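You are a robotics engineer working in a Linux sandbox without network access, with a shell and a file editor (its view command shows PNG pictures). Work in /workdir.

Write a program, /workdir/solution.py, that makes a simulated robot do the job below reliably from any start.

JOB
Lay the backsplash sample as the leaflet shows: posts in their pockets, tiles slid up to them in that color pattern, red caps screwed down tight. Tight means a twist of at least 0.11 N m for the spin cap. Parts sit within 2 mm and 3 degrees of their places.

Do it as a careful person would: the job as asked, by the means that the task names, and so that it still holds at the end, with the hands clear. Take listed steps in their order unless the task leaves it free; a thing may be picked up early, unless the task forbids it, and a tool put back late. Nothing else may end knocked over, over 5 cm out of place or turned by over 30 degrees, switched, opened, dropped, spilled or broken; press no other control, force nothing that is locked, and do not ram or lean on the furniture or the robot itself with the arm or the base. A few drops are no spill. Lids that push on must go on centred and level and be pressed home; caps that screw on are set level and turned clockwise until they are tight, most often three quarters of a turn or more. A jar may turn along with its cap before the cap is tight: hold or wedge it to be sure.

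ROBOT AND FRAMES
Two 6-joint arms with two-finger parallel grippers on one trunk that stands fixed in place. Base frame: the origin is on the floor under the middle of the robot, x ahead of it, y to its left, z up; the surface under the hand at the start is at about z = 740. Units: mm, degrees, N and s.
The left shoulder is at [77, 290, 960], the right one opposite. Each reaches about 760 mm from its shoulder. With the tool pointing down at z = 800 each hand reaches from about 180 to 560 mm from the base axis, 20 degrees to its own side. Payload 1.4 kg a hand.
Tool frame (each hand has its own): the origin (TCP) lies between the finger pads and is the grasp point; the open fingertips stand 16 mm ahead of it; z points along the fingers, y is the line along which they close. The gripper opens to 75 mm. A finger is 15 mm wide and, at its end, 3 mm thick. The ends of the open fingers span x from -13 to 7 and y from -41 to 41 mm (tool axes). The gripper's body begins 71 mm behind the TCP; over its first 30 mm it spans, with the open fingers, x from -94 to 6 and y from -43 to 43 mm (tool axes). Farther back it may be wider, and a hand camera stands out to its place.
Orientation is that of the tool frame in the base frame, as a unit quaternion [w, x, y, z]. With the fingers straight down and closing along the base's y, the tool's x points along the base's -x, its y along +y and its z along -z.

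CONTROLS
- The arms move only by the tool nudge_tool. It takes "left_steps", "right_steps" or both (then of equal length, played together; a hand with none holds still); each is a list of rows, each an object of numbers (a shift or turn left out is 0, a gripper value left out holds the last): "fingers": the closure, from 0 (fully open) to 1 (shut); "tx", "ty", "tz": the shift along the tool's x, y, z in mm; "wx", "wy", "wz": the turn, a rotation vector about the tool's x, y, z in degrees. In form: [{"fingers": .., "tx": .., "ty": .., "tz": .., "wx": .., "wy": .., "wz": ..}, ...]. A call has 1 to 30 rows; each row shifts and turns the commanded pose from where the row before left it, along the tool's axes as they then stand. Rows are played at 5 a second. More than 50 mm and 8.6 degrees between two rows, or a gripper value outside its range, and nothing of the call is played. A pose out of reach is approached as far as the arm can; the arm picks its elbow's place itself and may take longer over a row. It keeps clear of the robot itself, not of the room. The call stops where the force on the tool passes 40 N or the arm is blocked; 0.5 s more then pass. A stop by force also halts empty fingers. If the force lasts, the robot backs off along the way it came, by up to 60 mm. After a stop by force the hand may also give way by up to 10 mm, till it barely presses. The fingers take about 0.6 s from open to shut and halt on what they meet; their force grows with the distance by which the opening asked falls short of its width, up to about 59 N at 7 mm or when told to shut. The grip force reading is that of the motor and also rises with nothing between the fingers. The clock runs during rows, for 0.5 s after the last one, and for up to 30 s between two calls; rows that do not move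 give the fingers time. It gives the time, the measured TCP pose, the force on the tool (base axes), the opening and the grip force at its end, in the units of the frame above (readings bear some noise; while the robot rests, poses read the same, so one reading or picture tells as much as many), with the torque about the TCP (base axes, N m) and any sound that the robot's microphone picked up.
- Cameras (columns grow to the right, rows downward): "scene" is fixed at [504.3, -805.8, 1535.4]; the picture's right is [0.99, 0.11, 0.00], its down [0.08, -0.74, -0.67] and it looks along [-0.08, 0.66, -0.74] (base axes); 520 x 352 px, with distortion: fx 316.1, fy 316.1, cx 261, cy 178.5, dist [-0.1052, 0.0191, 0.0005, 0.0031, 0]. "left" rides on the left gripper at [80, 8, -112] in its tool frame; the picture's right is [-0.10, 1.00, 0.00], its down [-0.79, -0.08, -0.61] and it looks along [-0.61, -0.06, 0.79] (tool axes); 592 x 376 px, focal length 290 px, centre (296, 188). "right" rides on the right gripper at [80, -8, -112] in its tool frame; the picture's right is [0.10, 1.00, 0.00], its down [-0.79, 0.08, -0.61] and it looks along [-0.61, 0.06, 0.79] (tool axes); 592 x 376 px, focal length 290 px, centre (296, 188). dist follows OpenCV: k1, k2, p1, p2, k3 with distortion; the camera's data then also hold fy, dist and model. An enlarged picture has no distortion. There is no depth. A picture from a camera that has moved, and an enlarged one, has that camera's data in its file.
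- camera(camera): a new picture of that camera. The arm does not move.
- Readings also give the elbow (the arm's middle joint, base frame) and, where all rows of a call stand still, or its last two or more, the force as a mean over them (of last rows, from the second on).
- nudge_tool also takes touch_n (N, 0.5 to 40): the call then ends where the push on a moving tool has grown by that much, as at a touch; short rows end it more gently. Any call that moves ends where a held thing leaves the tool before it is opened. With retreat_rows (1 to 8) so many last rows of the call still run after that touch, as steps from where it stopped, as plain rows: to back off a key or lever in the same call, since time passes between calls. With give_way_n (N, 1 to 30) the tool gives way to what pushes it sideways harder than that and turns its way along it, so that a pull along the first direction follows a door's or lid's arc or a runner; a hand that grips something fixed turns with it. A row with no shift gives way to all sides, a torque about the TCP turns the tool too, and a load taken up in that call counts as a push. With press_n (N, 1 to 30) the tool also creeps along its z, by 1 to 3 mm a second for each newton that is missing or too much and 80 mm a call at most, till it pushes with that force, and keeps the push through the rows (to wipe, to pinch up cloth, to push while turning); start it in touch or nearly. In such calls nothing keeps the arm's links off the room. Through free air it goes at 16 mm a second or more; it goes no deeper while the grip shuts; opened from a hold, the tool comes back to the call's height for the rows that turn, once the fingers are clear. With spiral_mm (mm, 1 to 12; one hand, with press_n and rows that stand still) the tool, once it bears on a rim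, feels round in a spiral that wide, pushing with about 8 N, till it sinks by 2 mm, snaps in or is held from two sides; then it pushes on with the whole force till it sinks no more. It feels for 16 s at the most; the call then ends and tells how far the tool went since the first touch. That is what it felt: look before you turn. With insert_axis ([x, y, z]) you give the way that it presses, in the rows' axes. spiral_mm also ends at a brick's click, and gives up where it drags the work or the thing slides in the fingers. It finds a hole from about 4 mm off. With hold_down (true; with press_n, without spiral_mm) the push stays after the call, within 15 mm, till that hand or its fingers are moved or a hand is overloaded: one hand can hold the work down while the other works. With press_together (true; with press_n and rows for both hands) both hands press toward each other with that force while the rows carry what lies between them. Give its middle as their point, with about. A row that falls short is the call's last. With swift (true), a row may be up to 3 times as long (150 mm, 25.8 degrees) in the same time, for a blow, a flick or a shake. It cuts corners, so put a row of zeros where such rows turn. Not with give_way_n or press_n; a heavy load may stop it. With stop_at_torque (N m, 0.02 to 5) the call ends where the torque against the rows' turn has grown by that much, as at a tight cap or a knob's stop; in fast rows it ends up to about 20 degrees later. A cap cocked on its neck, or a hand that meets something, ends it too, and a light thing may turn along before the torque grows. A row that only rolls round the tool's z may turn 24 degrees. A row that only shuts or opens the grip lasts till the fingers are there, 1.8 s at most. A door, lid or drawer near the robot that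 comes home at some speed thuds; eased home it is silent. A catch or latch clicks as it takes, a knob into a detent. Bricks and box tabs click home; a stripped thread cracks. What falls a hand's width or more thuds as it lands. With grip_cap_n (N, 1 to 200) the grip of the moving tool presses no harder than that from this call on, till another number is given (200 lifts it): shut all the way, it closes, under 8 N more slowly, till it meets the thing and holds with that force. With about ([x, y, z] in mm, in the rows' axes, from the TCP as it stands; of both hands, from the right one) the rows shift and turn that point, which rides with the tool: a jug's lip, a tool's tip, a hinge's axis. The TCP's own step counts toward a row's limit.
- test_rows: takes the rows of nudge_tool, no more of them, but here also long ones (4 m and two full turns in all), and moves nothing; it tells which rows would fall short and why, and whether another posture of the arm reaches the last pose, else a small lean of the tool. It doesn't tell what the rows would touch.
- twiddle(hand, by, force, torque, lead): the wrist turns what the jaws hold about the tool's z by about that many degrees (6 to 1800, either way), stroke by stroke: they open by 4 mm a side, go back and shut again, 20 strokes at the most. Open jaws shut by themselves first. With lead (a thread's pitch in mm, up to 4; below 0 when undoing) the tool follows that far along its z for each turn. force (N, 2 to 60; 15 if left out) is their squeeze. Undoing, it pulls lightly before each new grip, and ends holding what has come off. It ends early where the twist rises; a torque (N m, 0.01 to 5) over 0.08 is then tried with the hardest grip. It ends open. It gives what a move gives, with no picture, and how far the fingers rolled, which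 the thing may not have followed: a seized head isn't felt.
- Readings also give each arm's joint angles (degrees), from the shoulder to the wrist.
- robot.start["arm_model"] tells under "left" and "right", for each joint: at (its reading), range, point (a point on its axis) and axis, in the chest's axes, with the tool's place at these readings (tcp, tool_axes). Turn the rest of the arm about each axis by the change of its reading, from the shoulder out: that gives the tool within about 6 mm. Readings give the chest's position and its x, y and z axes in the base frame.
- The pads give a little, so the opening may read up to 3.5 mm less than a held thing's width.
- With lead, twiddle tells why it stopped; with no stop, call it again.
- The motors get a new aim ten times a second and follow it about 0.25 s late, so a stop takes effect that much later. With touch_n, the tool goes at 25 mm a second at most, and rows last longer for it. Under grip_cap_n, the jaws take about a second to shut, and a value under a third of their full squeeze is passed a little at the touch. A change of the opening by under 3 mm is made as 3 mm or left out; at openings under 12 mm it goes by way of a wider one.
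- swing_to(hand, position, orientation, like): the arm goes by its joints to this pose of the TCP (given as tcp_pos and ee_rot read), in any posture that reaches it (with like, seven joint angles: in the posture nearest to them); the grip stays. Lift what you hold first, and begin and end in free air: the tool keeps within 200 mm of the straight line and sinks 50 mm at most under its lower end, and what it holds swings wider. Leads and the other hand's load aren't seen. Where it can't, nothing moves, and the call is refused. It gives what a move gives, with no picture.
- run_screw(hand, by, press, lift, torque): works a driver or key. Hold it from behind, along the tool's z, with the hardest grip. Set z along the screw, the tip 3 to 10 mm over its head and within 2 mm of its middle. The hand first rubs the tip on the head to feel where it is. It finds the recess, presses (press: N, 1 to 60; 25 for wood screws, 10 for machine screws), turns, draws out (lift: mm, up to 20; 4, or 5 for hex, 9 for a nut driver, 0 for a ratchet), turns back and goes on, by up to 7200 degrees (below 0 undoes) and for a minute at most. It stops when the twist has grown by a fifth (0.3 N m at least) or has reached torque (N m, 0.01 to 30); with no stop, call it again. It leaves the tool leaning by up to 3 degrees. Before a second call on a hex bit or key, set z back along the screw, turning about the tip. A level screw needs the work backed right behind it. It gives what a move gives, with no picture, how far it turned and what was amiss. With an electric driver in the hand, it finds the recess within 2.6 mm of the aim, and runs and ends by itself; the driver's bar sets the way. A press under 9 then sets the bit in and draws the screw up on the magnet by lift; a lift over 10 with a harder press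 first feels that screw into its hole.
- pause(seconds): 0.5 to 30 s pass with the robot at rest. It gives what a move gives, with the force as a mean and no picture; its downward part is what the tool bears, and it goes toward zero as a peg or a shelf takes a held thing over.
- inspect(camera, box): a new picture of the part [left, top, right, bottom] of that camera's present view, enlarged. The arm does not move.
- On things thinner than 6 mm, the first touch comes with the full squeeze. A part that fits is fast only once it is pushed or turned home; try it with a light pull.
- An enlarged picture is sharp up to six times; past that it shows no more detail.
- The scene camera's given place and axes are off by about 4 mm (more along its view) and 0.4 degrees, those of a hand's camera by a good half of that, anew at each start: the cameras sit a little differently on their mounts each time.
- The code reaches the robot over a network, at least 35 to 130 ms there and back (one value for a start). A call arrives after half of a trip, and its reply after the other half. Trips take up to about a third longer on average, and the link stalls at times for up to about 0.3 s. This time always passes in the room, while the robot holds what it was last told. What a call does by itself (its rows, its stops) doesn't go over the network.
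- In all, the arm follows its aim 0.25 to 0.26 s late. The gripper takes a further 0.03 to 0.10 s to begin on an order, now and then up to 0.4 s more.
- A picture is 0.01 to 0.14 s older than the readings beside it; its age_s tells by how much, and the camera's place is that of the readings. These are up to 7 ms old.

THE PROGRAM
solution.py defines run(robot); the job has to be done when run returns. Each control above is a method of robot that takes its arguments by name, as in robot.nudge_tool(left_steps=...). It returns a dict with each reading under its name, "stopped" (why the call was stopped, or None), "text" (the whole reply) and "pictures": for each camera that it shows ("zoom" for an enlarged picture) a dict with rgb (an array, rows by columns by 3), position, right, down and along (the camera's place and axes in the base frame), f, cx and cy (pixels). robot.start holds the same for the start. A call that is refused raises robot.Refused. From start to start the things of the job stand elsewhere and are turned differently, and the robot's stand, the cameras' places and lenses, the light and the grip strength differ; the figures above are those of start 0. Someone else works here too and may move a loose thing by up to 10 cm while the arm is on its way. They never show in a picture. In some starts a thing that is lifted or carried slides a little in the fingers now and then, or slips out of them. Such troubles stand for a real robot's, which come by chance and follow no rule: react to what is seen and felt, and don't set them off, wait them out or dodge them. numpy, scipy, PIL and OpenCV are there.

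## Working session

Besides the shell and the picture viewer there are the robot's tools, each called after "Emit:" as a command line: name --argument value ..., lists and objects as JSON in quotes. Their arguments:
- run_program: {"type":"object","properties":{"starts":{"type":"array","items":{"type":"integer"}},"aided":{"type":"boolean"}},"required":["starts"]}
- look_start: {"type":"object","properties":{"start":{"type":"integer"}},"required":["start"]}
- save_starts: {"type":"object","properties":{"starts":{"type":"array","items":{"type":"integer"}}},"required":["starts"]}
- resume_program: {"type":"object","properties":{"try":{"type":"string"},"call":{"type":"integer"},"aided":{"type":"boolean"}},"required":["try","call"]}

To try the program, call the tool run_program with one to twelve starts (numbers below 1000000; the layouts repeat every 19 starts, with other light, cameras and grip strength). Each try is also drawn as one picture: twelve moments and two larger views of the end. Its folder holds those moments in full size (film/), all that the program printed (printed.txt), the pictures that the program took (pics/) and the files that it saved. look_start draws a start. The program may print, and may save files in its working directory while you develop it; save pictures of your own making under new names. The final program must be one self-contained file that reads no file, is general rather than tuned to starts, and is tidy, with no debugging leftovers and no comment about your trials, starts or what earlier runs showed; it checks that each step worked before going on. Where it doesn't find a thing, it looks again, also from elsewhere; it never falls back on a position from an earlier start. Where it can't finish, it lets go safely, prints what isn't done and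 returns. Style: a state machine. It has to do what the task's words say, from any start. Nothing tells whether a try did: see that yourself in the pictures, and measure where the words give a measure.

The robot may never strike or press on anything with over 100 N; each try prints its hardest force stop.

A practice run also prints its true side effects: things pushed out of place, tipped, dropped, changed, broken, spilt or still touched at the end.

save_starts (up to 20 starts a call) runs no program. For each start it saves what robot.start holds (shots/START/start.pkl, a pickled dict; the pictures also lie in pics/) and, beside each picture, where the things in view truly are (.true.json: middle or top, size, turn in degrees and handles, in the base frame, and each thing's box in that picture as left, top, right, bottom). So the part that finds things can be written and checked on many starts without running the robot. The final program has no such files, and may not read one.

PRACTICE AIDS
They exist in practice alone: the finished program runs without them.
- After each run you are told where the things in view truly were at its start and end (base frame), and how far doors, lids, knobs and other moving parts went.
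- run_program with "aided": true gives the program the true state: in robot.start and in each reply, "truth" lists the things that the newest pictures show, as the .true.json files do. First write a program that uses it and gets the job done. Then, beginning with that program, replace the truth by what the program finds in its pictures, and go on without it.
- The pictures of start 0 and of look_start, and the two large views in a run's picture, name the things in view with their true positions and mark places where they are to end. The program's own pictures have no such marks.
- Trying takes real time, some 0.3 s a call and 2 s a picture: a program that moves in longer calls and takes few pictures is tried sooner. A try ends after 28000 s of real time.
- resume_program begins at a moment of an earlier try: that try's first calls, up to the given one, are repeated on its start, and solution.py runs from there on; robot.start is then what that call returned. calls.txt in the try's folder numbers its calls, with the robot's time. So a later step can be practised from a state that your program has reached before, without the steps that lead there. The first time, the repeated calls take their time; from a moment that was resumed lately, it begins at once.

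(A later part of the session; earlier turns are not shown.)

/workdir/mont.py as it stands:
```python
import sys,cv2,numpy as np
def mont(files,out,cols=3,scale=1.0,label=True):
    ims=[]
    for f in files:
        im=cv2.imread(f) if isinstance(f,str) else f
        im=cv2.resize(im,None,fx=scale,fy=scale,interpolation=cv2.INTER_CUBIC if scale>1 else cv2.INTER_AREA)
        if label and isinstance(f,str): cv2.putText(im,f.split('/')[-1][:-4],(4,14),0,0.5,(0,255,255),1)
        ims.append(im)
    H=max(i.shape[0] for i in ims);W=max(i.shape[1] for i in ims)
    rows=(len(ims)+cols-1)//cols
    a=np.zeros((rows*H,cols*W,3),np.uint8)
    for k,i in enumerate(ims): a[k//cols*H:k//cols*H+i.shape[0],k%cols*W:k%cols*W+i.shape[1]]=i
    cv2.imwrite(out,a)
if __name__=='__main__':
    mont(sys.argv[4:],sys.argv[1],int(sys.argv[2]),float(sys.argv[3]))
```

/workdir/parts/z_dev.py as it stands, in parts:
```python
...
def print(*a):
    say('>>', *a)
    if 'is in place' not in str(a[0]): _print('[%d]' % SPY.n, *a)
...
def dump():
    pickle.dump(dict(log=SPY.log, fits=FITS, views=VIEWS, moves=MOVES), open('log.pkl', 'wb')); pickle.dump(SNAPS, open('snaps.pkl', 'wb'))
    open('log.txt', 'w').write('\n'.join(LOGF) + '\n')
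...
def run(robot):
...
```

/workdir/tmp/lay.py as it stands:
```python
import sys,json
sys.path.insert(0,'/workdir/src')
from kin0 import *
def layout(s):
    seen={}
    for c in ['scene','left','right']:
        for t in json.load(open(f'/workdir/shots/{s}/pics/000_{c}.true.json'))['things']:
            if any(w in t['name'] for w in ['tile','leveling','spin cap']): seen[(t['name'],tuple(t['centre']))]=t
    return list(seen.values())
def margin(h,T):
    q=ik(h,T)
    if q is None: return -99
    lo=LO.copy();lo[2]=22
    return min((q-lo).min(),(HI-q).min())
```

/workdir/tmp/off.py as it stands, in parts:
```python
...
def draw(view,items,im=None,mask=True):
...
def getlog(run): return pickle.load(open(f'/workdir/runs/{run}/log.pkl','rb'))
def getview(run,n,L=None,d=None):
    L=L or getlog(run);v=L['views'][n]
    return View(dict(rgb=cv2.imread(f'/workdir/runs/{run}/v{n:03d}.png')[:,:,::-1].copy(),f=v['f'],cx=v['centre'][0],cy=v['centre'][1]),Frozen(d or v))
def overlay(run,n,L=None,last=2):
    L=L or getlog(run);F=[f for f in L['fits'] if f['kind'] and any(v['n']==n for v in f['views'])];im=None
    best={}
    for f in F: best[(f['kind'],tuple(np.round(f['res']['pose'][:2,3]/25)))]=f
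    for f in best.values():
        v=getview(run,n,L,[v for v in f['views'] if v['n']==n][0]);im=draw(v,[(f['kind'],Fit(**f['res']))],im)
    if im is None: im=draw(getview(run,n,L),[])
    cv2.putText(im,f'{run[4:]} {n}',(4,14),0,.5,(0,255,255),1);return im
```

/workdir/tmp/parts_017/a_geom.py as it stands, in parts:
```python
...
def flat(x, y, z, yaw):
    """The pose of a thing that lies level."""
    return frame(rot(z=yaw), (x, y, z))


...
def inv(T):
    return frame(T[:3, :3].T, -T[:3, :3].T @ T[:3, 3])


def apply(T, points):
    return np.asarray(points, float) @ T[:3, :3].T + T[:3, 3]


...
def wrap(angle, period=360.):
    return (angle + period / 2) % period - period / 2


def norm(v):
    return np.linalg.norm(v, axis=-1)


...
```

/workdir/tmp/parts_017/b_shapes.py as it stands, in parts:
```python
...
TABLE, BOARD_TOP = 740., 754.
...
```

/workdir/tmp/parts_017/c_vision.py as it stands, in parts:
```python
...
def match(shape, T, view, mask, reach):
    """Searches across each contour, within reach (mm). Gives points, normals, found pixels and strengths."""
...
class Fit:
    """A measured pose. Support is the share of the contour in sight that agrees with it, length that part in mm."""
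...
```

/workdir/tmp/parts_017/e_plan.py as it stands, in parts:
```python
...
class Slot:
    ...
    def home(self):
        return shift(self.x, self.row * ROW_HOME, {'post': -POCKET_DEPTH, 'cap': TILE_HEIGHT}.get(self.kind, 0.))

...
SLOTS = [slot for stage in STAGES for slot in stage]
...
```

```bash
cd /workdir; for s in 24 26 30 32; do echo == $s; grep -B2 -A1 "MEASURE.*tile" runs/022_start$s/log.txt | grep -v "^--" | grep -B3 "does not" | grep -v "does not\|^--" | cut -c1-170; done
```

```text
== 24
[165 233s]  board [-0.9  0.1  0.2  0.3 -0.1 -0.1] s0.98 l352
[166 233s]  track green l [-1.7  1.   3.3 -0.2  1.9  0.5] s0.89 l303 s0.89 l303 s0.34 l117 s0.16 l63
[166 233s]  MEASURE rear left green long tile [-1.7  1.   3.3 -0.2  1.9  0.5]
[219 295s]  board [-0.3  0.6 -0.2  0.3  0.1 -0.1] s0.95 l468
[220 295s]  track white l [-3.   0.1  2.1  0.1  1.1 -0.1] s1.00 l357 s0.40 l138 s0.33 l117 s1.00 l357
[220 295s]  MEASURE rear right white long tile [-3.  22.1  2.1  0.1  1.1 -0.1]
[290 384s]  board [ 0.6 -0.2  0.2  0.2  0.2 -0.1] s0.96 l360
[291 384s]  track green l [ 4.9 -1.7  3.6 -0.6  1.5 -0.2] s0.88 l309 s0.47 l171 s0.36 l126 s0.88 l309
[291 384s]  MEASURE rear left green long tile [ 4.9 20.3  3.6 -0.6  1.5 -0.2]
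== 26
[187 252s]  board [ 0.6 -0.1  0.4 -0.2  0.2 -0. ] s0.99 l356
[188 252s]  track green l [ 0.8 -0.1  2.   1.9 -1.6 -0.9] s0.85 l279 s0.85 l279 s0.29 l96 s0.18 l69
[188 252s]  MEASURE rear left green long tile [ 0.8 -0.1  2.   1.9 -1.6 -0.9]
[409 534s]  board [-0.1 -0.6 -0.1  0.1  0.1  0. ] s0.96 l208
[410 534s]  track white h [ 0.7  4.   2.4  2.  -3.1 -0.6] s0.99 l216 s0.38 l72 s0.44 l96 s0.99 l216
[410 534s]  MEASURE front left white half tile [  0.7 -18.    2.4   2.   -3.1  -0.6]
[496 628s]  board [0.5 0.7 0.1 0.1 0.2 0.1] s1.00 l176
[497 628s]  track green l [ 0.4  0.6  2.2 -0.1 -0.5  0.2] s0.87 l264 s0.87 l264 s0.18 l57 s0.17 l57
[497 628s]  MEASURE front middle green long tile [ 0.4  0.6  2.2 -0.1 -0.5  0.2]
== 30
[241 313s]  board [-0.7 -0.1 -0.5 -0.1 -0.4  0.1] s1.00 l224
[242 313s]  track blue ha [-1.1 -1.3  2.3 -0.4  4.  -0.4] s0.91 l186 s0.91 l186 s0.37 l75 s0.32 l63
[242 313s]  MEASURE front right blue half tile [-1.1 -1.3  2.3 -0.4  4.  -0.4]
[423 541s]  board [ 0.4  0.1 -0.1  0.1  0.1 -0.2] s0.95 l168
[424 541s]  track green l [ 1.1 -6.8  1.8 -0.1 -0.1 -0.2] s0.59 l180 s0.59 l180 s0.91 l288 s0.48 l186
[424 541s]  MEASURE front middle green long tile [ 1.1 -6.8  1.8 -0.1 -0.1 -0.2]
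[447 568s]  board [-0.4 -0.1 -0.6  0.6  0.1 -0.1] s0.98 l240
[448 568s]  track green l [ 1.8 -1.4  2.   1.  -0.2 -0.1] s0.91 l327 s0.52 l147 s0.34 l111 s0.91 l327
[448 568s]  MEASURE front middle green long tile [  1.8 -23.4   2.    1.   -0.2  -0.1]
[531 661s]  board [ 0.7  0.3 -0.2  0.1 -0.1 -0.1] s0.98 l168
[532 661s]  track green l [ 1.2 -7.1  1.9  0.1 -0.1 -0.1] s0.58 l180 s0.58 l180 s0.85 l273 s0.45 l177
[532 661s]  MEASURE front middle green long tile [ 1.2 -7.1  1.9  0.1 -0.1 -0.1]
[555 688s]  board [ 0.  -0.2 -0.7  0.5  0.  -0.1] s0.98 l236
[556 688s]  track green l [ 1.6 -0.9  2.   1.1 -0.3 -0. ] s0.94 l327 s0.58 l168 s0.40 l129 s0.94 l327
[556 688s]  MEASURE front middle green long tile [  1.6 -22.9   2.    1.1  -0.3  -0. ]
[582 718s]  board [-0.3 -0.2 -0.7  0.6  0.1 -0.1] s0.97 l236
[583 718s]  track green l [ 2.  -0.   2.   1.  -0.1 -0. ] s0.95 l327 s0.51 l144 s0.39 l129 s0.95 l327
[583 718s]  MEASURE front middle green long tile [  2.  -22.    2.    1.   -0.1  -0. ]
== 32
[422 541s]  board [ 0.8 -0.6  0.1  0.4  0.1 -0.2] s0.84 l212
[423 541s]  track green l [ 0.4 -5.8  2.8 -1.2 -0.5  0.1] s0.57 l180 s0.57 l180 s0.91 l288 s0.28 l111
[423 541s]  MEASURE front middle green long tile [ 0.4 -5.8  2.8 -1.2 -0.5  0.1]
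[451 569s]  board [ 0.7 -0.3  0.1  0.5  0.2 -0.1] s0.97 l268
[452 569s]  track green l [ 0.1 -0.7  2.5  0.7 -0.6 -0.1] s0.94 l324 s0.44 l117 s0.21 l69 s0.94 l324
[452 569s]  MEASURE front middle green long tile [  0.1 -22.7   2.5   0.7  -0.6  -0.1]
[476 595s]  board [-1.1 -0.1 -0.1  0.5  0.2 -0.1] s1.00 l252
[477 595s]  track green l [ 2.2 -1.7  2.5  1.4 -0.6 -0. ] s0.96 l360 s0.44 l123 s0.23 l75 s0.96 l360
[477 595s]  MEASURE front middle green long tile [  2.2 -23.7   2.5   1.4  -0.6  -0. ]
[502 622s]  board [-0.7 -0.1 -0.2  0.7  0.3 -0.1] s1.00 l264
[503 622s]  track green l [ 3.3 -1.1  2.6  0.8 -0.6 -0. ] s0.96 l330 s0.45 l120 s0.24 l78 s0.96 l330
[503 622s]  MEASURE front middle green long tile [  3.3 -23.1   2.6   0.8  -0.6  -0. ]
[535 653s]  board [ 0.6 -0.  -0.1  0.7  0.1 -0.1] s0.90 l288
[536 653s]  track green l [ 1.2 -1.6  3.   0.5 -0.6 -0.1] s0.93 l333 s0.45 l126 s0.23 l78 s0.93 l333
[536 653s]  MEASURE front middle green long tile [  1.2 -23.6   3.    0.5  -0.6  -0.1]
[560 679s]  board [-0.5 -0.  -0.5  1.   0.3 -0.1] s0.88 l272
[561 679s]  track green l [ 1.3 -0.4  2.7  0.7 -0.3  0. ] s0.91 l315 s0.48 l132 s0.25 l84 s0.91 l315
[561 679s]  MEASURE front middle green long tile [  1.3 -22.4   2.7   0.7  -0.3   0. ]
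[591 709s]  board [-1.2  0.  -0.5  0.9  0.2 -0. ] s1.00 l268
[592 709s]  track green l [ 2.5 -1.   3.3  0.5 -0.7 -0. ] s0.92 l321 s0.44 l120 s0.25 l84 s0.92 l321
[592 709s]  MEASURE front middle green long tile [  2.5 -23.    3.3   0.5  -0.7  -0. ]
[617 736s]  board [-2.4 -0.  -0.3  0.5  0.2 -0.1] s0.91 l256
[618 736s]  track green l [ 3.8 -0.5  2.2  0.9 -0.4 -0. ] s0.89 l309 s0.46 l126 s0.27 l90 s0.89 l309
[618 736s]  MEASURE front middle green long tile [  3.8 -22.5   2.2   0.9  -0.4  -0. ]
[644 764s]  board [ 0.1 -0.1 -0.4  0.6  0.1 -0.1] s1.00 l264
[645 764s]  track green l [ 2.  -0.5  2.6  0.4 -0.4 -0.6] s0.94 l324 s0.44 l114 s0.25 l84 s0.94 l324
[645 764s]  MEASURE front middle green long tile [  2.  -22.5   2.6   0.4  -0.4  -0.6]
[672 793s]  board [-0.3 -0.2 -0.3  0.7  0.1 -0.1] s1.00 l268
[673 793s]  track green l [ 2.8 -2.2  2.8  0.8 -0.5 -0.1] s0.99 l384 s0.43 l114 s0.22 l69 s0.99 l384
[673 793s]  MEASURE front middle green long tile [  2.8 -24.2   2.8   0.8  -0.5  -0.1]
[697 819s]  board [-0.9 -0.  -0.5  0.8  0.2 -0.1] s0.89 l292
[698 819s]  track green l [ 2.9 -0.1  2.8  0.7 -0.5 -0.2] s0.97 l333 s0.46 l126 s0.29 l96 s0.97 l333
[698 819s]  MEASURE front middle green long tile [  2.9 -22.1   2.8   0.7  -0.5  -0.2]
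[722 845s]  board [-1.   0.  -0.3  0.5  0.2 -0.1] s0.98 l260
[723 845s]  track green l [ 2.2 -1.2  3.1  1.1 -0.7  0. ] s0.96 l330 s0.44 l114 s0.25 l84 s0.96 l330
[723 845s]  MEASURE front middle green long tile [  2.2 -23.2   3.1   1.1  -0.7   0. ]
[756 876s]  board [ 0.9 -0.  -0.7  0.5  0.1 -0. ] s0.99 l272
[757 876s]  track green l [ 1.3 -1.   2.6  0.8 -0.4 -0.5] s0.88 l315 s0.41 l108 s0.25 l81 s0.88 l315
[757 876s]  MEASURE front middle green long tile [  1.3 -23.    2.6   0.8  -0.4  -0.5]
[785 904s]  board [-0.7  0.2 -0.2  0.6  0.1 -0.1] s0.98 l244
[786 904s]  track green l [ 3.  -1.1  2.3  1.1 -0.3 -0.1] s0.85 l294 s0.41 l108 s0.24 l78 s0.85 l294
[786 904s]  MEASURE front middle green long tile [  3.  -23.1   2.3   1.1  -0.3  -0.1]
```

```bash
cd /workdir/tmp; cat ov.py; python3 - <<'E'
from off import *
ims=[]
for run,ns in(('022_start32',(502,503,452)),('022_start24',(165,166,220)),('022_start26',(187,188,410))):
    L=getlog(run)
    for n in ns:
        F=[f for f in L['fits'] if f['kind'] and any(v['n']==n for v in f['views'])]
        f=max(F,key=lambda f:f['res']['support']) if F[0]['kind']!='board' else F[-1]
        v=getview(run,n,L,f['views'][0]);im=draw(v,[(f['kind'],Fit(**f['res']))]);cv2.putText(im,f'{run[4:]} {n}',(4,14),0,.5,(0,255,255),1);ims.append(cv2.resize(im,(592,376)))
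cv2.imwrite('m.png',np.vstack([np.hstack(ims[i:i+3]) for i in range(0,9,3)]))
E
```

```text
from off import *
out=[];run=None
for a in sys.argv[3:]:
    if 'start' in a: run=a;L=getlog(run)
    else:
        r=[int(x) for x in a.split('-')]
        out+=[overlay(run,n,L) for n in range(r[0],r[-1]+1) if n in L['views']]
mont(out,'/workdir/tmp/m.png',int(sys.argv[1]),float(sys.argv[2]))
```

View /workdir/tmp/m.png

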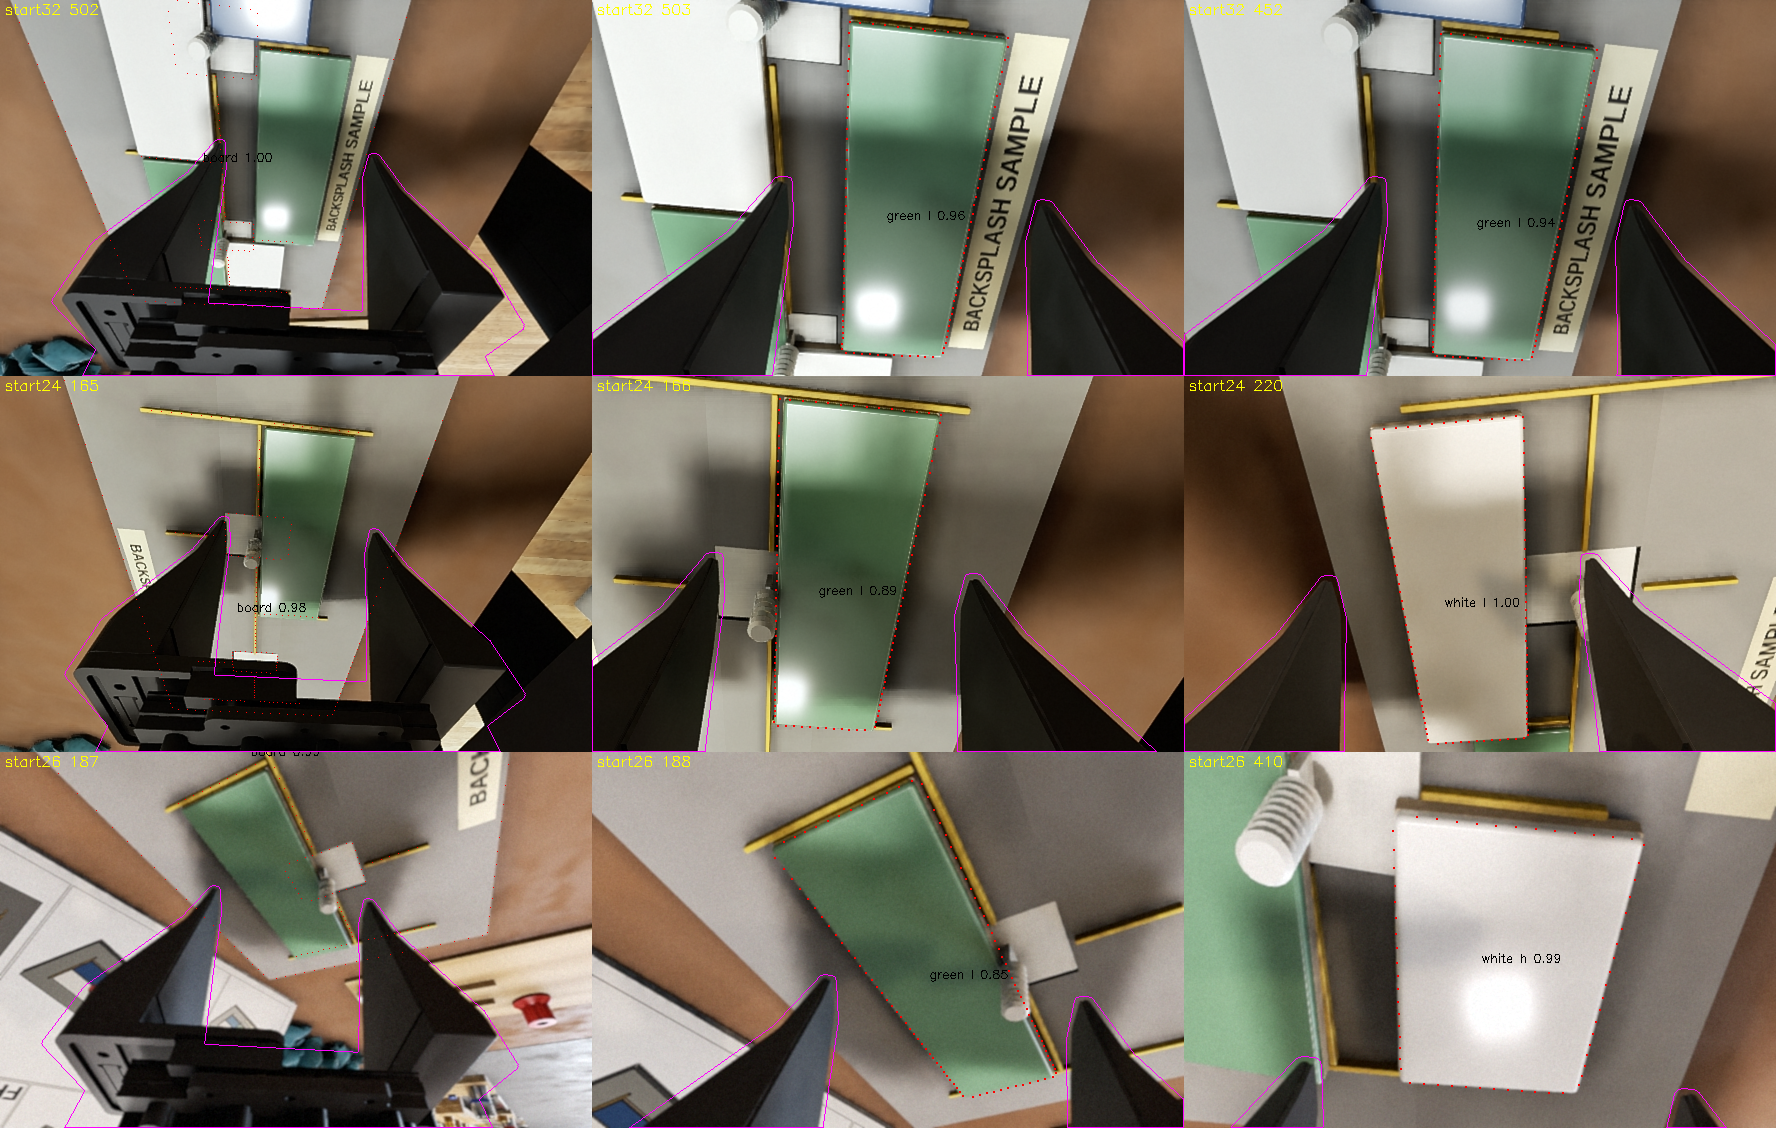

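```bash
cd /workdir/tmp; cat > t21.py <<'E'
# dataset of tile measurements with truth
from off import *
import re
out=[]
for r in sorted(glob.glob('/workdir/runs/017_*')+glob.glob('/workdir/runs/02[2-9]_*')):
    run=r.split('/')[-1];L=getlog(run)
    for line in open(r+'/log.txt'):
        m=re.match(r'\[(\d+) .*MEASURE (.*?) (\[.*\]|None)',line)
        if not m: continue
        n=int(m[1]);slot=[s for s in SLOTS if str(s)==m[2]][0]
        tr=[l for l in L['log'] if l['n']==n-1][0]['r']['truth'];b=[t for t in tr if 'backer' in t['name']]
        if not b: continue
        B=flat(*b[0]['centre'][:2],BOARD_TOP,b[0]['yaw']);name={'post':'leveling post','cap':'spin cap'}.get(slot.kind,slot.kind)
        c=[(apply(inv(B),t['centre'])-slot.home[:3,3],wrap(t['yaw']-b[0]['yaw'],180)) for t in tr if t['name']==name]
        if not c: continue
        c=min(c,key=lambda c:norm(c[0]))
        Fb=[f for f in L['fits'] if f['views'][0]['n']==n-1];Ft=[f for f in L['fits'] if f['views'][0]['n']==n]
        out.append(dict(run=run,n=n,slot=(slot.kind,slot.x,slot.row),truth=c,meas=None if m[3]=='None' else np.array(m[3][1:-1].split(),float),Fb=Fb,Ft=Ft,vb=L['views'][n-1],vt=L['views'][n]))
pickle.dump(out,open('meas.pkl','wb'));print(len(out))
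rows=[]
for e in out:
    if e['slot'][2]==0 or e['meas'] is None: continue
    v=e['Ft'][0]['views'][0];cam=v['tool']@v['mount'];B=e['Fb'][-1]['res']['pose'];p=apply(inv(B),cam[:3,3])-[e['slot'][1],e['slot'][2]*26.4+e['meas'][1],0]
    t=e['truth'][0]
    if abs(t[2]-4)>0.5 or abs(t[0])>1.6: print('not in lane',e['run'],e['n'],e['slot'],t,e['meas'])
    else: rows.append((e['slot'][0],abs(p[0])>abs(p[1]),e['meas'][0],e['meas'][1]-t[1],e['meas'][2]))
for k in sorted({r[:2] for r in rows}):
    a=np.array([r[2:] for r in rows if r[:2]==k]);print(k,len(a),'rms',np.sqrt((a**2).mean(0)),'mean',a.mean(0),'max',abs(a).max(0))
E
python3 t21.py
```

```text
177
not in lane 022_start24 220 ('white long tile', 76.4, 1) [-2.25 22.9   6.  ] [-3.  22.1  2.1  0.1  1.1 -0.1]
not in lane 022_start26 227 ('green long tile', -76.4, 1) [ 0.76 22.06  7.  ] [-0.6 22.   1.1 -6.5  0.5  0.5]
not in lane 022_start26 239 ('green long tile', -76.4, 1) [-0.55 -2.65  6.  ] [-0.5 -3.2  1.5 -4.2 -0.3 -2. ]
not in lane 022_start26 410 ('white half tile', -114.60000000000001, -1) [  1.   -18.09   6.  ] [  0.7 -18.    2.4   2.   -3.1  -0.6]
not in lane 022_start26 434 ('white half tile', -114.60000000000001, -1) [  1.   -18.09   6.  ] [  0.1 -17.6   2.1   2.3  -3.4  -0.7]
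not in lane 022_start26 447 ('white half tile', -114.60000000000001, -1) [-0.66  0.94  5.  ] [-1.   0.6  0.4  1.2 -1.9 -0.3]
('blue half tile', np.False_) 1 rms [0.9  0.61 0.2 ] mean [-0.9   0.61 -0.2 ] max [0.9  0.61 0.2 ]
('blue half tile', np.True_) 18 rms [0.76 0.99 1.5 ] mean [-0.24  0.68 -0.78] max [1.8  1.93 4.2 ]
('green long tile', np.False_) 2 rms [0.36 0.44 0.51] mean [-0.2   0.26 -0.5 ] max [0.5  0.61 0.6 ]
('green long tile', np.True_) 64 rms [1.49 2.69 1.76] mean [0.86 0.86 1.22] max [ 4.9  20.03  3.6 ]
('white half tile', np.False_) 1 rms [0.   0.38 1.5 ] mean [ 0.   -0.38 -1.5 ] max [0.   0.38 1.5 ]
('white half tile', np.True_) 11 rms [0.85 0.64 0.87] mean [-0.13  0.02 -0.71] max [2.1  1.28 1.9 ]
('white long tile', np.False_) 1 rms [0.5  1.25 0.5 ] mean [-0.5   1.25 -0.5 ] max [0.5  1.25 0.5 ]
('white long tile', np.True_) 37 rms [1.49 0.6  0.93] mean [-0.97 -0.08 -0.72] max [2.4  2.32 2.1 ]
```

```bash
cd /workdir; sed -n '/^\[16[0-9] /,/^\[25[0-9] /p' runs/022_start26/log.txt | cut -c1-180 | head -70; cd tmp; python3 ov.py 3 1 022_start26 226-227 239 409-410 447
```

```text
[162 224s]  track green l [ 0.2 -0.  -0.1  0.  -0.  -0. ] s0.78 l261
[163 224s]  board [ 0.4  0.3  0.7  0.  -0.1 -0. ] s0.97 l292
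[166 226s]  track green l [-0.   0.  -0.   0.  -0.   0.1] s0.83 l279
[167 226s]  board [ 0.3  0.1 -0.1 -0.1 -0.   0. ] s0.95 l292
[171 233s] CHECK right
[174 237s]  board [-1.3 -0.9  0.6 -0.2  0.   0.1] s0.91 l404
[175 237s]  track green l [ 0.2  1.  -0.2  0.1 -0.4  0.2] s0.94 l366 s0.51 l135 s0.38 l117 s0.94 l366
[175 237s]  MEASURE rear left green long tile [ 0.2 23.  -0.2  0.1 -0.4  0.2]
[175 237s] SLIDE right
[175 237s]  shove right 0.00 tilt 26.97
[178 240s]  board [-0.5 -0.6 -0.1 -0.2  0.2 -0.1] s1.00 l304
[184 249s] CHECK right
[187 252s]  board [ 0.6 -0.1  0.4 -0.2  0.2 -0. ] s0.99 l356
[188 252s]  track green l [ 0.8 -0.1  2.   1.9 -1.6 -0.9] s0.85 l279 s0.85 l279 s0.29 l96 s0.18 l69
[188 252s]  MEASURE rear left green long tile [ 0.8 -0.1  2.   1.9 -1.6 -0.9]
[188 252s] >> The rear left green long tile does not sit as it should.
[188 252s] route rear left green long tile from [548.  -98.5 756. ] cost 2.45 right grip [-28.1   0.   18.8] pitch -18 
[188 252s] APPROACH right
[191 257s] GRASP right
[193 259s]  track green l [ 3.7  0.  -4.8 -0.1 -0.4 -0.1] s0.88 l345
[196 268s] PUT right
[199 271s]  track green l [ 5.6  3.7 -2.9 -4.9  0.4  0.2] s0.86 l285
[200 271s]  board [ 0.8  0.3 -0.  -0.2 -0.1  0. ] s0.96 l296
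[206 277s]  track green l [ 0.5  0.  -0.6 -0.4 -0.1  0. ] s0.82 l282
[207 277s]  board [ 0.2  0.4  0.2  0.  -0.   0.1] s1.00 l320
[207 277s] >> Setback in PUT: a pose is out of the right arm's reach.
[207 277s] RECOVER right
[209 280s] PUT right
[212 283s]  track green l [-0.2 -0.2  0.1 -0.3  0.2 -0.1] s0.78 l264
[213 283s]  board [-0.9  0.1  1.   0.  -0.1  0.2] s0.96 l320
[218 287s]  track green l [ 0.2  0.1 -0.2  0.1  0.   0.1] s0.81 l273
[219 287s]  board [-0.5 -0.6  0.3 -0.  -0.1  0.1] s0.92 l284
[223 294s] CHECK right
[226 298s]  board [-0.3 -0.5  0.2 -0.2  0.   0.1] s0.99 l388
[227 298s]  track green l [-0.6 -0.   1.1 -6.5  0.5  0.5] s0.89 l348 s0.40 l108 s0.34 l102 s0.89 l348
[227 298s]  MEASURE rear left green long tile [-0.6 22.   1.1 -6.5  0.5  0.5]
[227 298s] SLIDE right
[227 298s]  shove right 0.00 tilt 26.97
[230 301s]  board [-0.1 -0.5 -0.3 -0.2  0.2 -0.1] s0.97 l296
[235 308s] CHECK right
[238 312s]  board [ 0.7  0.3  0.1  0.   0.2 -0.2] s0.99 l356
[239 312s]  track green l [-0.5 -3.2  1.5 -4.2 -0.3 -2. ] s0.93 l309 s0.93 l309 s0.32 l111 s0.22 l84
[239 312s]  MEASURE rear left green long tile [-0.5 -3.2  1.5 -4.2 -0.3 -2. ]
[239 312s] >> The rear left green long tile is in place.
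[239 312s] route rear right white long tile from [566.9 139.4 750.9] cost 8.93 left grip [-28.1   0.   18.8] pitch -18 ASIDE
[239 312s] APPROACH right
[244 325s] GRASP left
[247 327s]  track white l [-1.  -1.3 -4.  -0.7  0.6  0.3] s1.00 l393
[249 331s] PUT left
[250 333s] !! nudge_tool {'stopped in row 6 (left hand)': 'the held thing left the tool; the commanded pose is now the measured one'} stopped in row 6 (left hand): the held thing l
```

View /workdir/tmp/m.png

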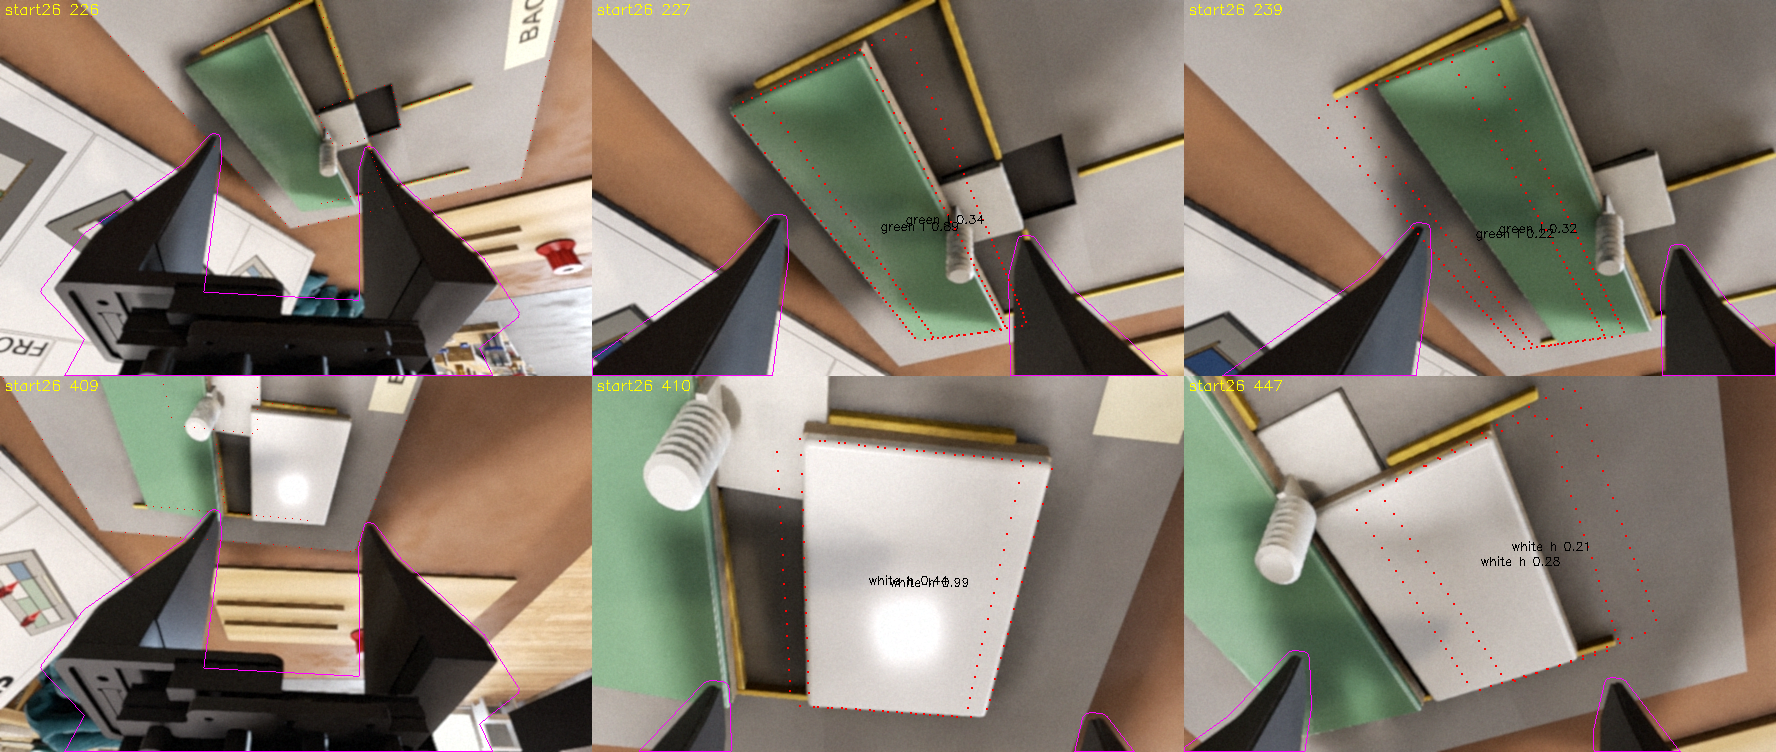

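```bash
cd /workdir; sed -n '/^\[166 /,/^\[3[0-9][0-9] /p' runs/022_start24/log.txt | cut -c1-150 | grep -v " board " | head -60; echo; sed -n '/^\[244 /,/^\[29[0-9] /p' runs/022_start26/log.txt | cut -c1-150 | grep -v " board "| head -30
```

```text
[166 233s]  track green l [-1.7  1.   3.3 -0.2  1.9  0.5] s0.89 l303 s0.89 l303 s0.34 l117 s0.16 l63
[166 233s]  MEASURE rear left green long tile [-1.7  1.   3.3 -0.2  1.9  0.5]
[166 233s] >> The rear left green long tile does not sit as it should.
[166 233s] route rear left green long tile from [ 375.9 -245.1  757.3] cost 1.00 right grip [-45.8   0.   17.7] pitch 0 
[166 233s] APPROACH right
[169 236s] GRASP right
[171 238s]  track green l [ 0.1 -0.7 -1.1  0.6 -0.2  0.2] s0.78 l303
[174 242s] PUT right
[175 244s] !! nudge_tool {'stopped in row 2 (right hand)': 'the held thing left the tool; the commanded pose is now the measured one'} stopped in row 
[175 244s] >> Setback in PUT: the right arm was stopped: stopped in row 2 (right hand): the held thing left the tool; the commanded pose is now the me
[175 244s] RECOVER right
[176 245s] >> The green long tile has left the hand.
[177 246s] route rear right white long tile from [470.  183.  752.4] cost 1.03 left grip [-45.8   0.   17.7] pitch 0 
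[177 246s] APPROACH right
[182 259s] GRASP left
[184 261s]  track white l [ 1.2  0.2 -0.2 -0.1  0.2  0. ] s0.99 l390
[187 266s] PUT left
[190 270s]  track white l [-2.7  0.9  1.1  1.8  0.9 -0.6] s0.69 l219
[197 276s]  track white l [-1.2 -0.2  0.3 -1.5  1.5  0.2] s0.77 l240
[202 279s]  track white l [ 0.   0.  -0.1 -0.2 -0.   0.1] s0.79 l246
[207 282s]  track white l [ 0. -0. -0. -0. -0. -0.] s0.78 l243
[211 285s]  track white l [ 0.  0. -0. -0.  0.  0.] s0.80 l249
[216 292s] CHECK left
[220 295s]  track white l [-3.   0.1  2.1  0.1  1.1 -0.1] s1.00 l357 s0.40 l138 s0.33 l117 s1.00 l357
[220 295s]  MEASURE rear right white long tile [-3.  22.1  2.1  0.1  1.1 -0.1]
[220 295s] >> The rear right white long tile does not sit as it should.
[220 295s] route rear right white long tile from [349.1 -94.9 756.1] cost 0.51 right grip [-28.8   0.   17.7] pitch 0 
[220 295s] APPROACH left
[225 308s] GRASP right
[227 310s]  track white l [ 0.2 -0.6 -0.  -0.2  0.1  0. ] s1.00 l387
[231 315s] PUT right
[234 318s]  track white l [ 0.5 -1.7  0.5 -0.9 -0.   0.4] s0.85 l270
[239 322s]  track white l [ 0.1 -0.  -0.1  0.2  0.  -0.1] s0.93 l297
[242 323s]  track white l [-0. -0.  0. -0. -0. -0.] s0.91 l291
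[247 330s] CHECK right
[251 333s]  track white l [ 0.   0.4 -0.3  0.4  0.3  0. ] s1.00 l354 s0.35 l120 s0.40 l141 s1.00 l354
[251 333s]  MEASURE rear right white long tile [ 0.  22.4 -0.3  0.4  0.3  0. ]
[251 333s] SLIDE right
[251 333s]  shove right 0.00 tilt 0.00
[261 346s] CHECK right
[265 349s]  track white l [ 0.3 -0.4 -0.7  0.2  0.2  0. ] s1.00 l333 s1.00 l333 s0.23 l81 s0.22 l75
[265 349s]  MEASURE rear right white long tile [ 0.3 -0.4 -0.7  0.2  0.2  0. ]
[265 349s] >> The rear right white long tile is in place.
[265 349s] route rear left green long tile from [ 516.7 -459.8  756.2] cost 0.82 right grip [-10.8   0.   17.7] pitch 0 
[265 349s] APPROACH right
[269 359s] GRASP right
[271 361s]  track green l [-1.7  1.1  0.  -0.1  0.   0.3] s0.98 l381
[275 367s] PUT right
[278 372s]  track green l [-0.5 -0.2 -2.7  0.4 -0.6  0.2] s0.83 l264
[282 375s]  track green l [ 0.1 -0.1  0.1  0.1 -0.2  0. ] s0.81 l261
[287 382s] CHECK right
[291 384s]  track green l [ 4.9 -1.7  3.6 -0.6  1.5 -0.2] s0.88 l309 s0.47 l171 s0.36 l126 s0.88 l309
[291 384s]  MEASURE rear left green long tile [ 4.9 20.3  3.6 -0.6  1.5 -0.2]
[291 384s] >> The rear left green long tile does not sit as it should.
[291 384s] route rear left green long tile from [ 356.7 -239.   757.6] cost 0.83 right grip [-10.8   0.   17.7] pitch 0 
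[291 384s] APPROACH right
[295 393s] >> No green long tile is where it was seen.
[295 393s] SURVEY right
[343 468s] >> Not found: green long tile

[244 325s] GRASP left
[247 327s]  track white l [-1.  -1.3 -4.  -0.7  0.6  0.3] s1.00 l393
[249 331s] PUT left
[250 333s] !! nudge_tool {'stopped in row 6 (left hand)': 'the held thing left the tool; the commanded pose is now the measured one'} stopped in row 6
[250 333s] >> Setback in PUT: the left arm was stopped: stopped in row 6 (left hand): the held thing left the tool; the commanded pose is now the meas
[250 333s] RECOVER left
[251 334s] >> The white long tile has left the hand.
[252 335s] SURVEY left
[255 342s] route rear right white long tile from [545.5 169.1 756.9] cost 6.89 left grip [-10.5   0.   18.5] pitch -10 ASIDE
[255 342s] APPROACH left
[258 349s] GRASP left
[260 350s]  track white l [ 1.5  0.2 -0.4 -0.1 -0.3 -0.1] s0.98 l387
[262 354s] PUT left
[265 358s]  track white l [ 0.7 -0.4  0.1 -0.  -0.2  0.1] s0.82 l255
[272 364s]  track white l [ 0. -0. -0.  0. -0. -0.] s0.95 l300
[277 369s] route rear right white long tile from [443.9 -23.6 754. ] cost 0.51 right grip [-28.8   0.   17.7] pitch 0 
[277 369s] APPROACH left
[282 381s] GRASP right
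[284 383s]  track white l [-0.6 -1.1 -1.5  0.2 -0.4  0. ] s0.98 l384
[288 389s] PUT right
[291 393s]  track white l [ 0.4  0.8 -1.9  0.6  1.8  0.5] s0.78 l255
```

```bash
cd /workdir/tmp; cat rp.py; cat t12.py; grep -h "board \[" ../runs/022_start{20,22,33}/log.txt | grep rest | cut -c1-420 | sed -n '1p;3p;9p;10p;16p;17p'
```

```text
from off import *
import copy
src=open('/workdir/parts/z_dev.py').read()
exec(src[src.index('def loads'):src.index('for st in State')])
class Replay:
    class Refused(Exception): pass
    def __init__(s,run,n): s.run=run;s.L=getlog(run);s.log={l['n']:l for l in s.L['log']};s.n=n
    def pic(s,n):
        v=s.L['views'][n];return dict(rgb=cv2.imread(f'/workdir/runs/{s.run}/v%03d.png'%n)[:,:,::-1],f=v['f'],cx=v['centre'][0],cy=v['centre'][1])
    def view(s,job,n):
        v=s.L['views'][n];a=[a for a in job.arms if a.hand==v['hand']][0];a.q,a.gap=v['q'],v['gap'];job.arm=a;return View(s.pic(n),a)
def snaps(run): return pickle.load(open(f'/workdir/runs/{run}/snaps.pkl','rb'))
def job_at(run,S,n):
    j=loads(copy.deepcopy(S[n][1]),Replay(run,n))
    for a in j.arms: a.__dict__.setdefault('caution',0)
    return j
def checks(runs):
    for run in runs:
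        S=snaps(run);L=getlog(run);log={l['n']:l for l in L['log']}
        for n,(st,_) in S.items():
            if st!='CHECK': continue
            k=n+1
            while k in log and log[k]['name']!='camera': k+=1
            if k+1 in log and log[k+1]['name']=='inspect': yield run,S,n,k
from off import *
from lay import layout
import time
def mkarms():
    cal=Calibration();cal.state[:]=0;arms=[]
    for h in SIDE:
        a=Arm.__new__(Arm);a.hand=h;a.calibration=cal;a.mount=frame(np.array([[-.1*SIDE[h],1,0],[-.79,-.08*SIDE[h],-.61],[-.61,-.06*SIDE[h],.79]]).T,(80,8*SIDE[h],-112));a.blind={};a.caution=0;a.q=MID_POSTURE;a.gap=75
        a.first_view=View(dict(rgb=np.zeros((376,592,3)),f=290,cx=296,cy=188),a);arms.append(a)
    return cal,arms
def sim(s):
    cal,arms=mkarms();T=layout(s);b=[t for t in T if 'backer' in t['name']][0]
    cal.state[26:]=*b['centre'][:2],b['yaw'];cal.knows_board=True
    j=Job.__new__(Job);j.calibration=cal;j.arms=arms;j.arm=arms[0];j.placed={};j.done=set();j.tries=0;j.sightings=[];j.vacated=[]
    for t in T:
        k={'leveling post':'post','spin cap':'cap'}.get(t['name'],t['name'])
        if k in SHAPES: j.sightings.append(Thing(k,flat(*t['centre'][:2],t['centre'][2]-t['size'][2]/2,t['yaw']),100))
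    if s==3: j.sightings.append(Thing('post',flat(215,150,743,30),100))
    out=[];t0=time.time()
    while True:
        try: st=j.plan()
        except Setback as e: out.append(str(e));break
        if st is not State.APPROACH: out.append(st.name);break
        r=j.route;k=r.thing.kind;nm=k[0]+(k.split()[1][0] if ' ' in k else '')
        if r.draw:
            a,g,t=find_shove(arms,j.arm,toward_robot(r.thing),r.draw+3,points_of(j.others(r.thing)));find_vantage(arms,a,r.thing,82)
            out.append('%s:draw%d(%d,g%d)'%(nm,r.draw,180-tilt_of(t),g));r.thing.pose=shift(*toward_robot(r.thing)[:3,0]*r.draw)@r.thing.pose;continue
        j.vacated+=[r.thing.pose[:3,3]]*k.endswith('tile');j.arm=r.arm;c,way=best_put(r.arm,k,r.grip,j.board,r.ways,points_of([o for o in j.others(r.thing) if k!='cap' or o.kind!='post']),.4)
        d='%s:%s%.0f p%.0f'%(nm,r.arm.hand[0].upper(),r.cost,np.degrees(np.arcsin(r.grip[2,0])))+(' l%.0f'%tilt_of(way[-1]) if tilt_of(way[-1])>1 else '')
        if r.aside: r.thing.pose=j.board@shift(z=3)@way[-1];d+=' ASIDE'
        else:
            j.forget(r.thing);sl=r.slot
            if sl.row:
                a,g,t=find_shove(arms,j.arm,j.board@flat(sl.x,sl.row*73.4,0,-90*sl.row),32,points_of(j.others()));d+=' s%s%.0f%s'%('' if a is j.arm else '*',180-tilt_of(t),'g' if g else '')
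            if k=='cap':
                a,g,f,l=find_strokes(arms,j.arm,flat(*apply(j.board,(sl.x,0,13)),0));d+=' t%s%.0f/%d'%('' if a is j.arm else '*',180-tilt_of(g),f-l)
            find_vantage(arms,j.arm,Thing(k,j.board@sl.home),62)
            j.placed[sl]=sl.home;j.done.add(sl);j.tries=0
        out.append(d)
    print(s,'%.0fs'%(time.time()-t0),' | '.join(out))
if __name__=='__main__':
    for s in map(int,sys.argv[1:]) if len(sys.argv)>1 else range(19):
        try: sim(s)
        except Setback as e: print(s,'SETBACK',e)
[20 25s] board [ 385. -100.] -98.85 [('green l', 434, 200, 754, 638), ('white l', 517, 200, 750, 384), ('post', 348, -459, 753, 367), ('post', 313, 225, 744, 354), ('cap', 249, 227, 748, 241), ('white h', 452, -531, 752, 234), ('green l', 519, -507, 757, 226), ('blue ha', 375, -549, 744, 219), ('cap', 414, -454, 744, 142)] rest [('post', 396, 29, 76)]
[471 648s] board [ 386.4 -105. ] -99.01 [('cap', 251, 222, 747, 148)] rest [('post', 396, 29, 76)]
[66 89s] board [ 311.5 -150.7] 99.43 [('white l', 445, 181, 752, 1809), ('green l', 370, 191, 753, 1452), ('cap', 298, 240, 732, 803), ('white h', 414, -491, 751, 586), ('green l', 492, -498, 753, 384), ('blue ha', 333, -480, 752, 176), ('post', 192, 213, 751, 142), ('cap', 411, -575, 746, 97)] rest []
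[73 99s] board [ 311.5 -150.7] 99.43 [('white l', 445, 181, 752, 2149), ('green l', 370, 191, 753, 1708), ('cap', 298, 240, 732, 1024), ('white h', 414, -491, 751, 586), ('green l', 492, -498, 753, 384), ('blue ha', 333, -480, 752, 176), ('post', 192, 214, 751, 142), ('cap', 411, -575, 746, 97)] rest []
[98 142s] board [359.7 -40.6] 92.31 [('green l', 437, 324, 756, 1942), ('white h', 409, -354, 751, 1594), ('white l', 508, 283, 755, 1483), ('blue ha', 327, -361, 752, 1002), ('cap', 310, 378, 738, 649), ('cap', 339, -441, 745, 644), ('green l', 483, -347, 756, 375), ('post', 212, -433, 750, 142)] rest []
[115 166s] board [359.7 -40.6] 92.31 [('green l', 437, 324, 756, 2416), ('white h', 409, -354, 751, 1987), ('white l', 508, 283, 755, 1879), ('blue ha', 327, -361, 752, 1151), ('cap', 310, 378, 738, 810), ('cap', 339, -441, 745, 788), ('green l', 483, -347, 756, 375), ('post', 212, -432, 749, 142)] rest []
```

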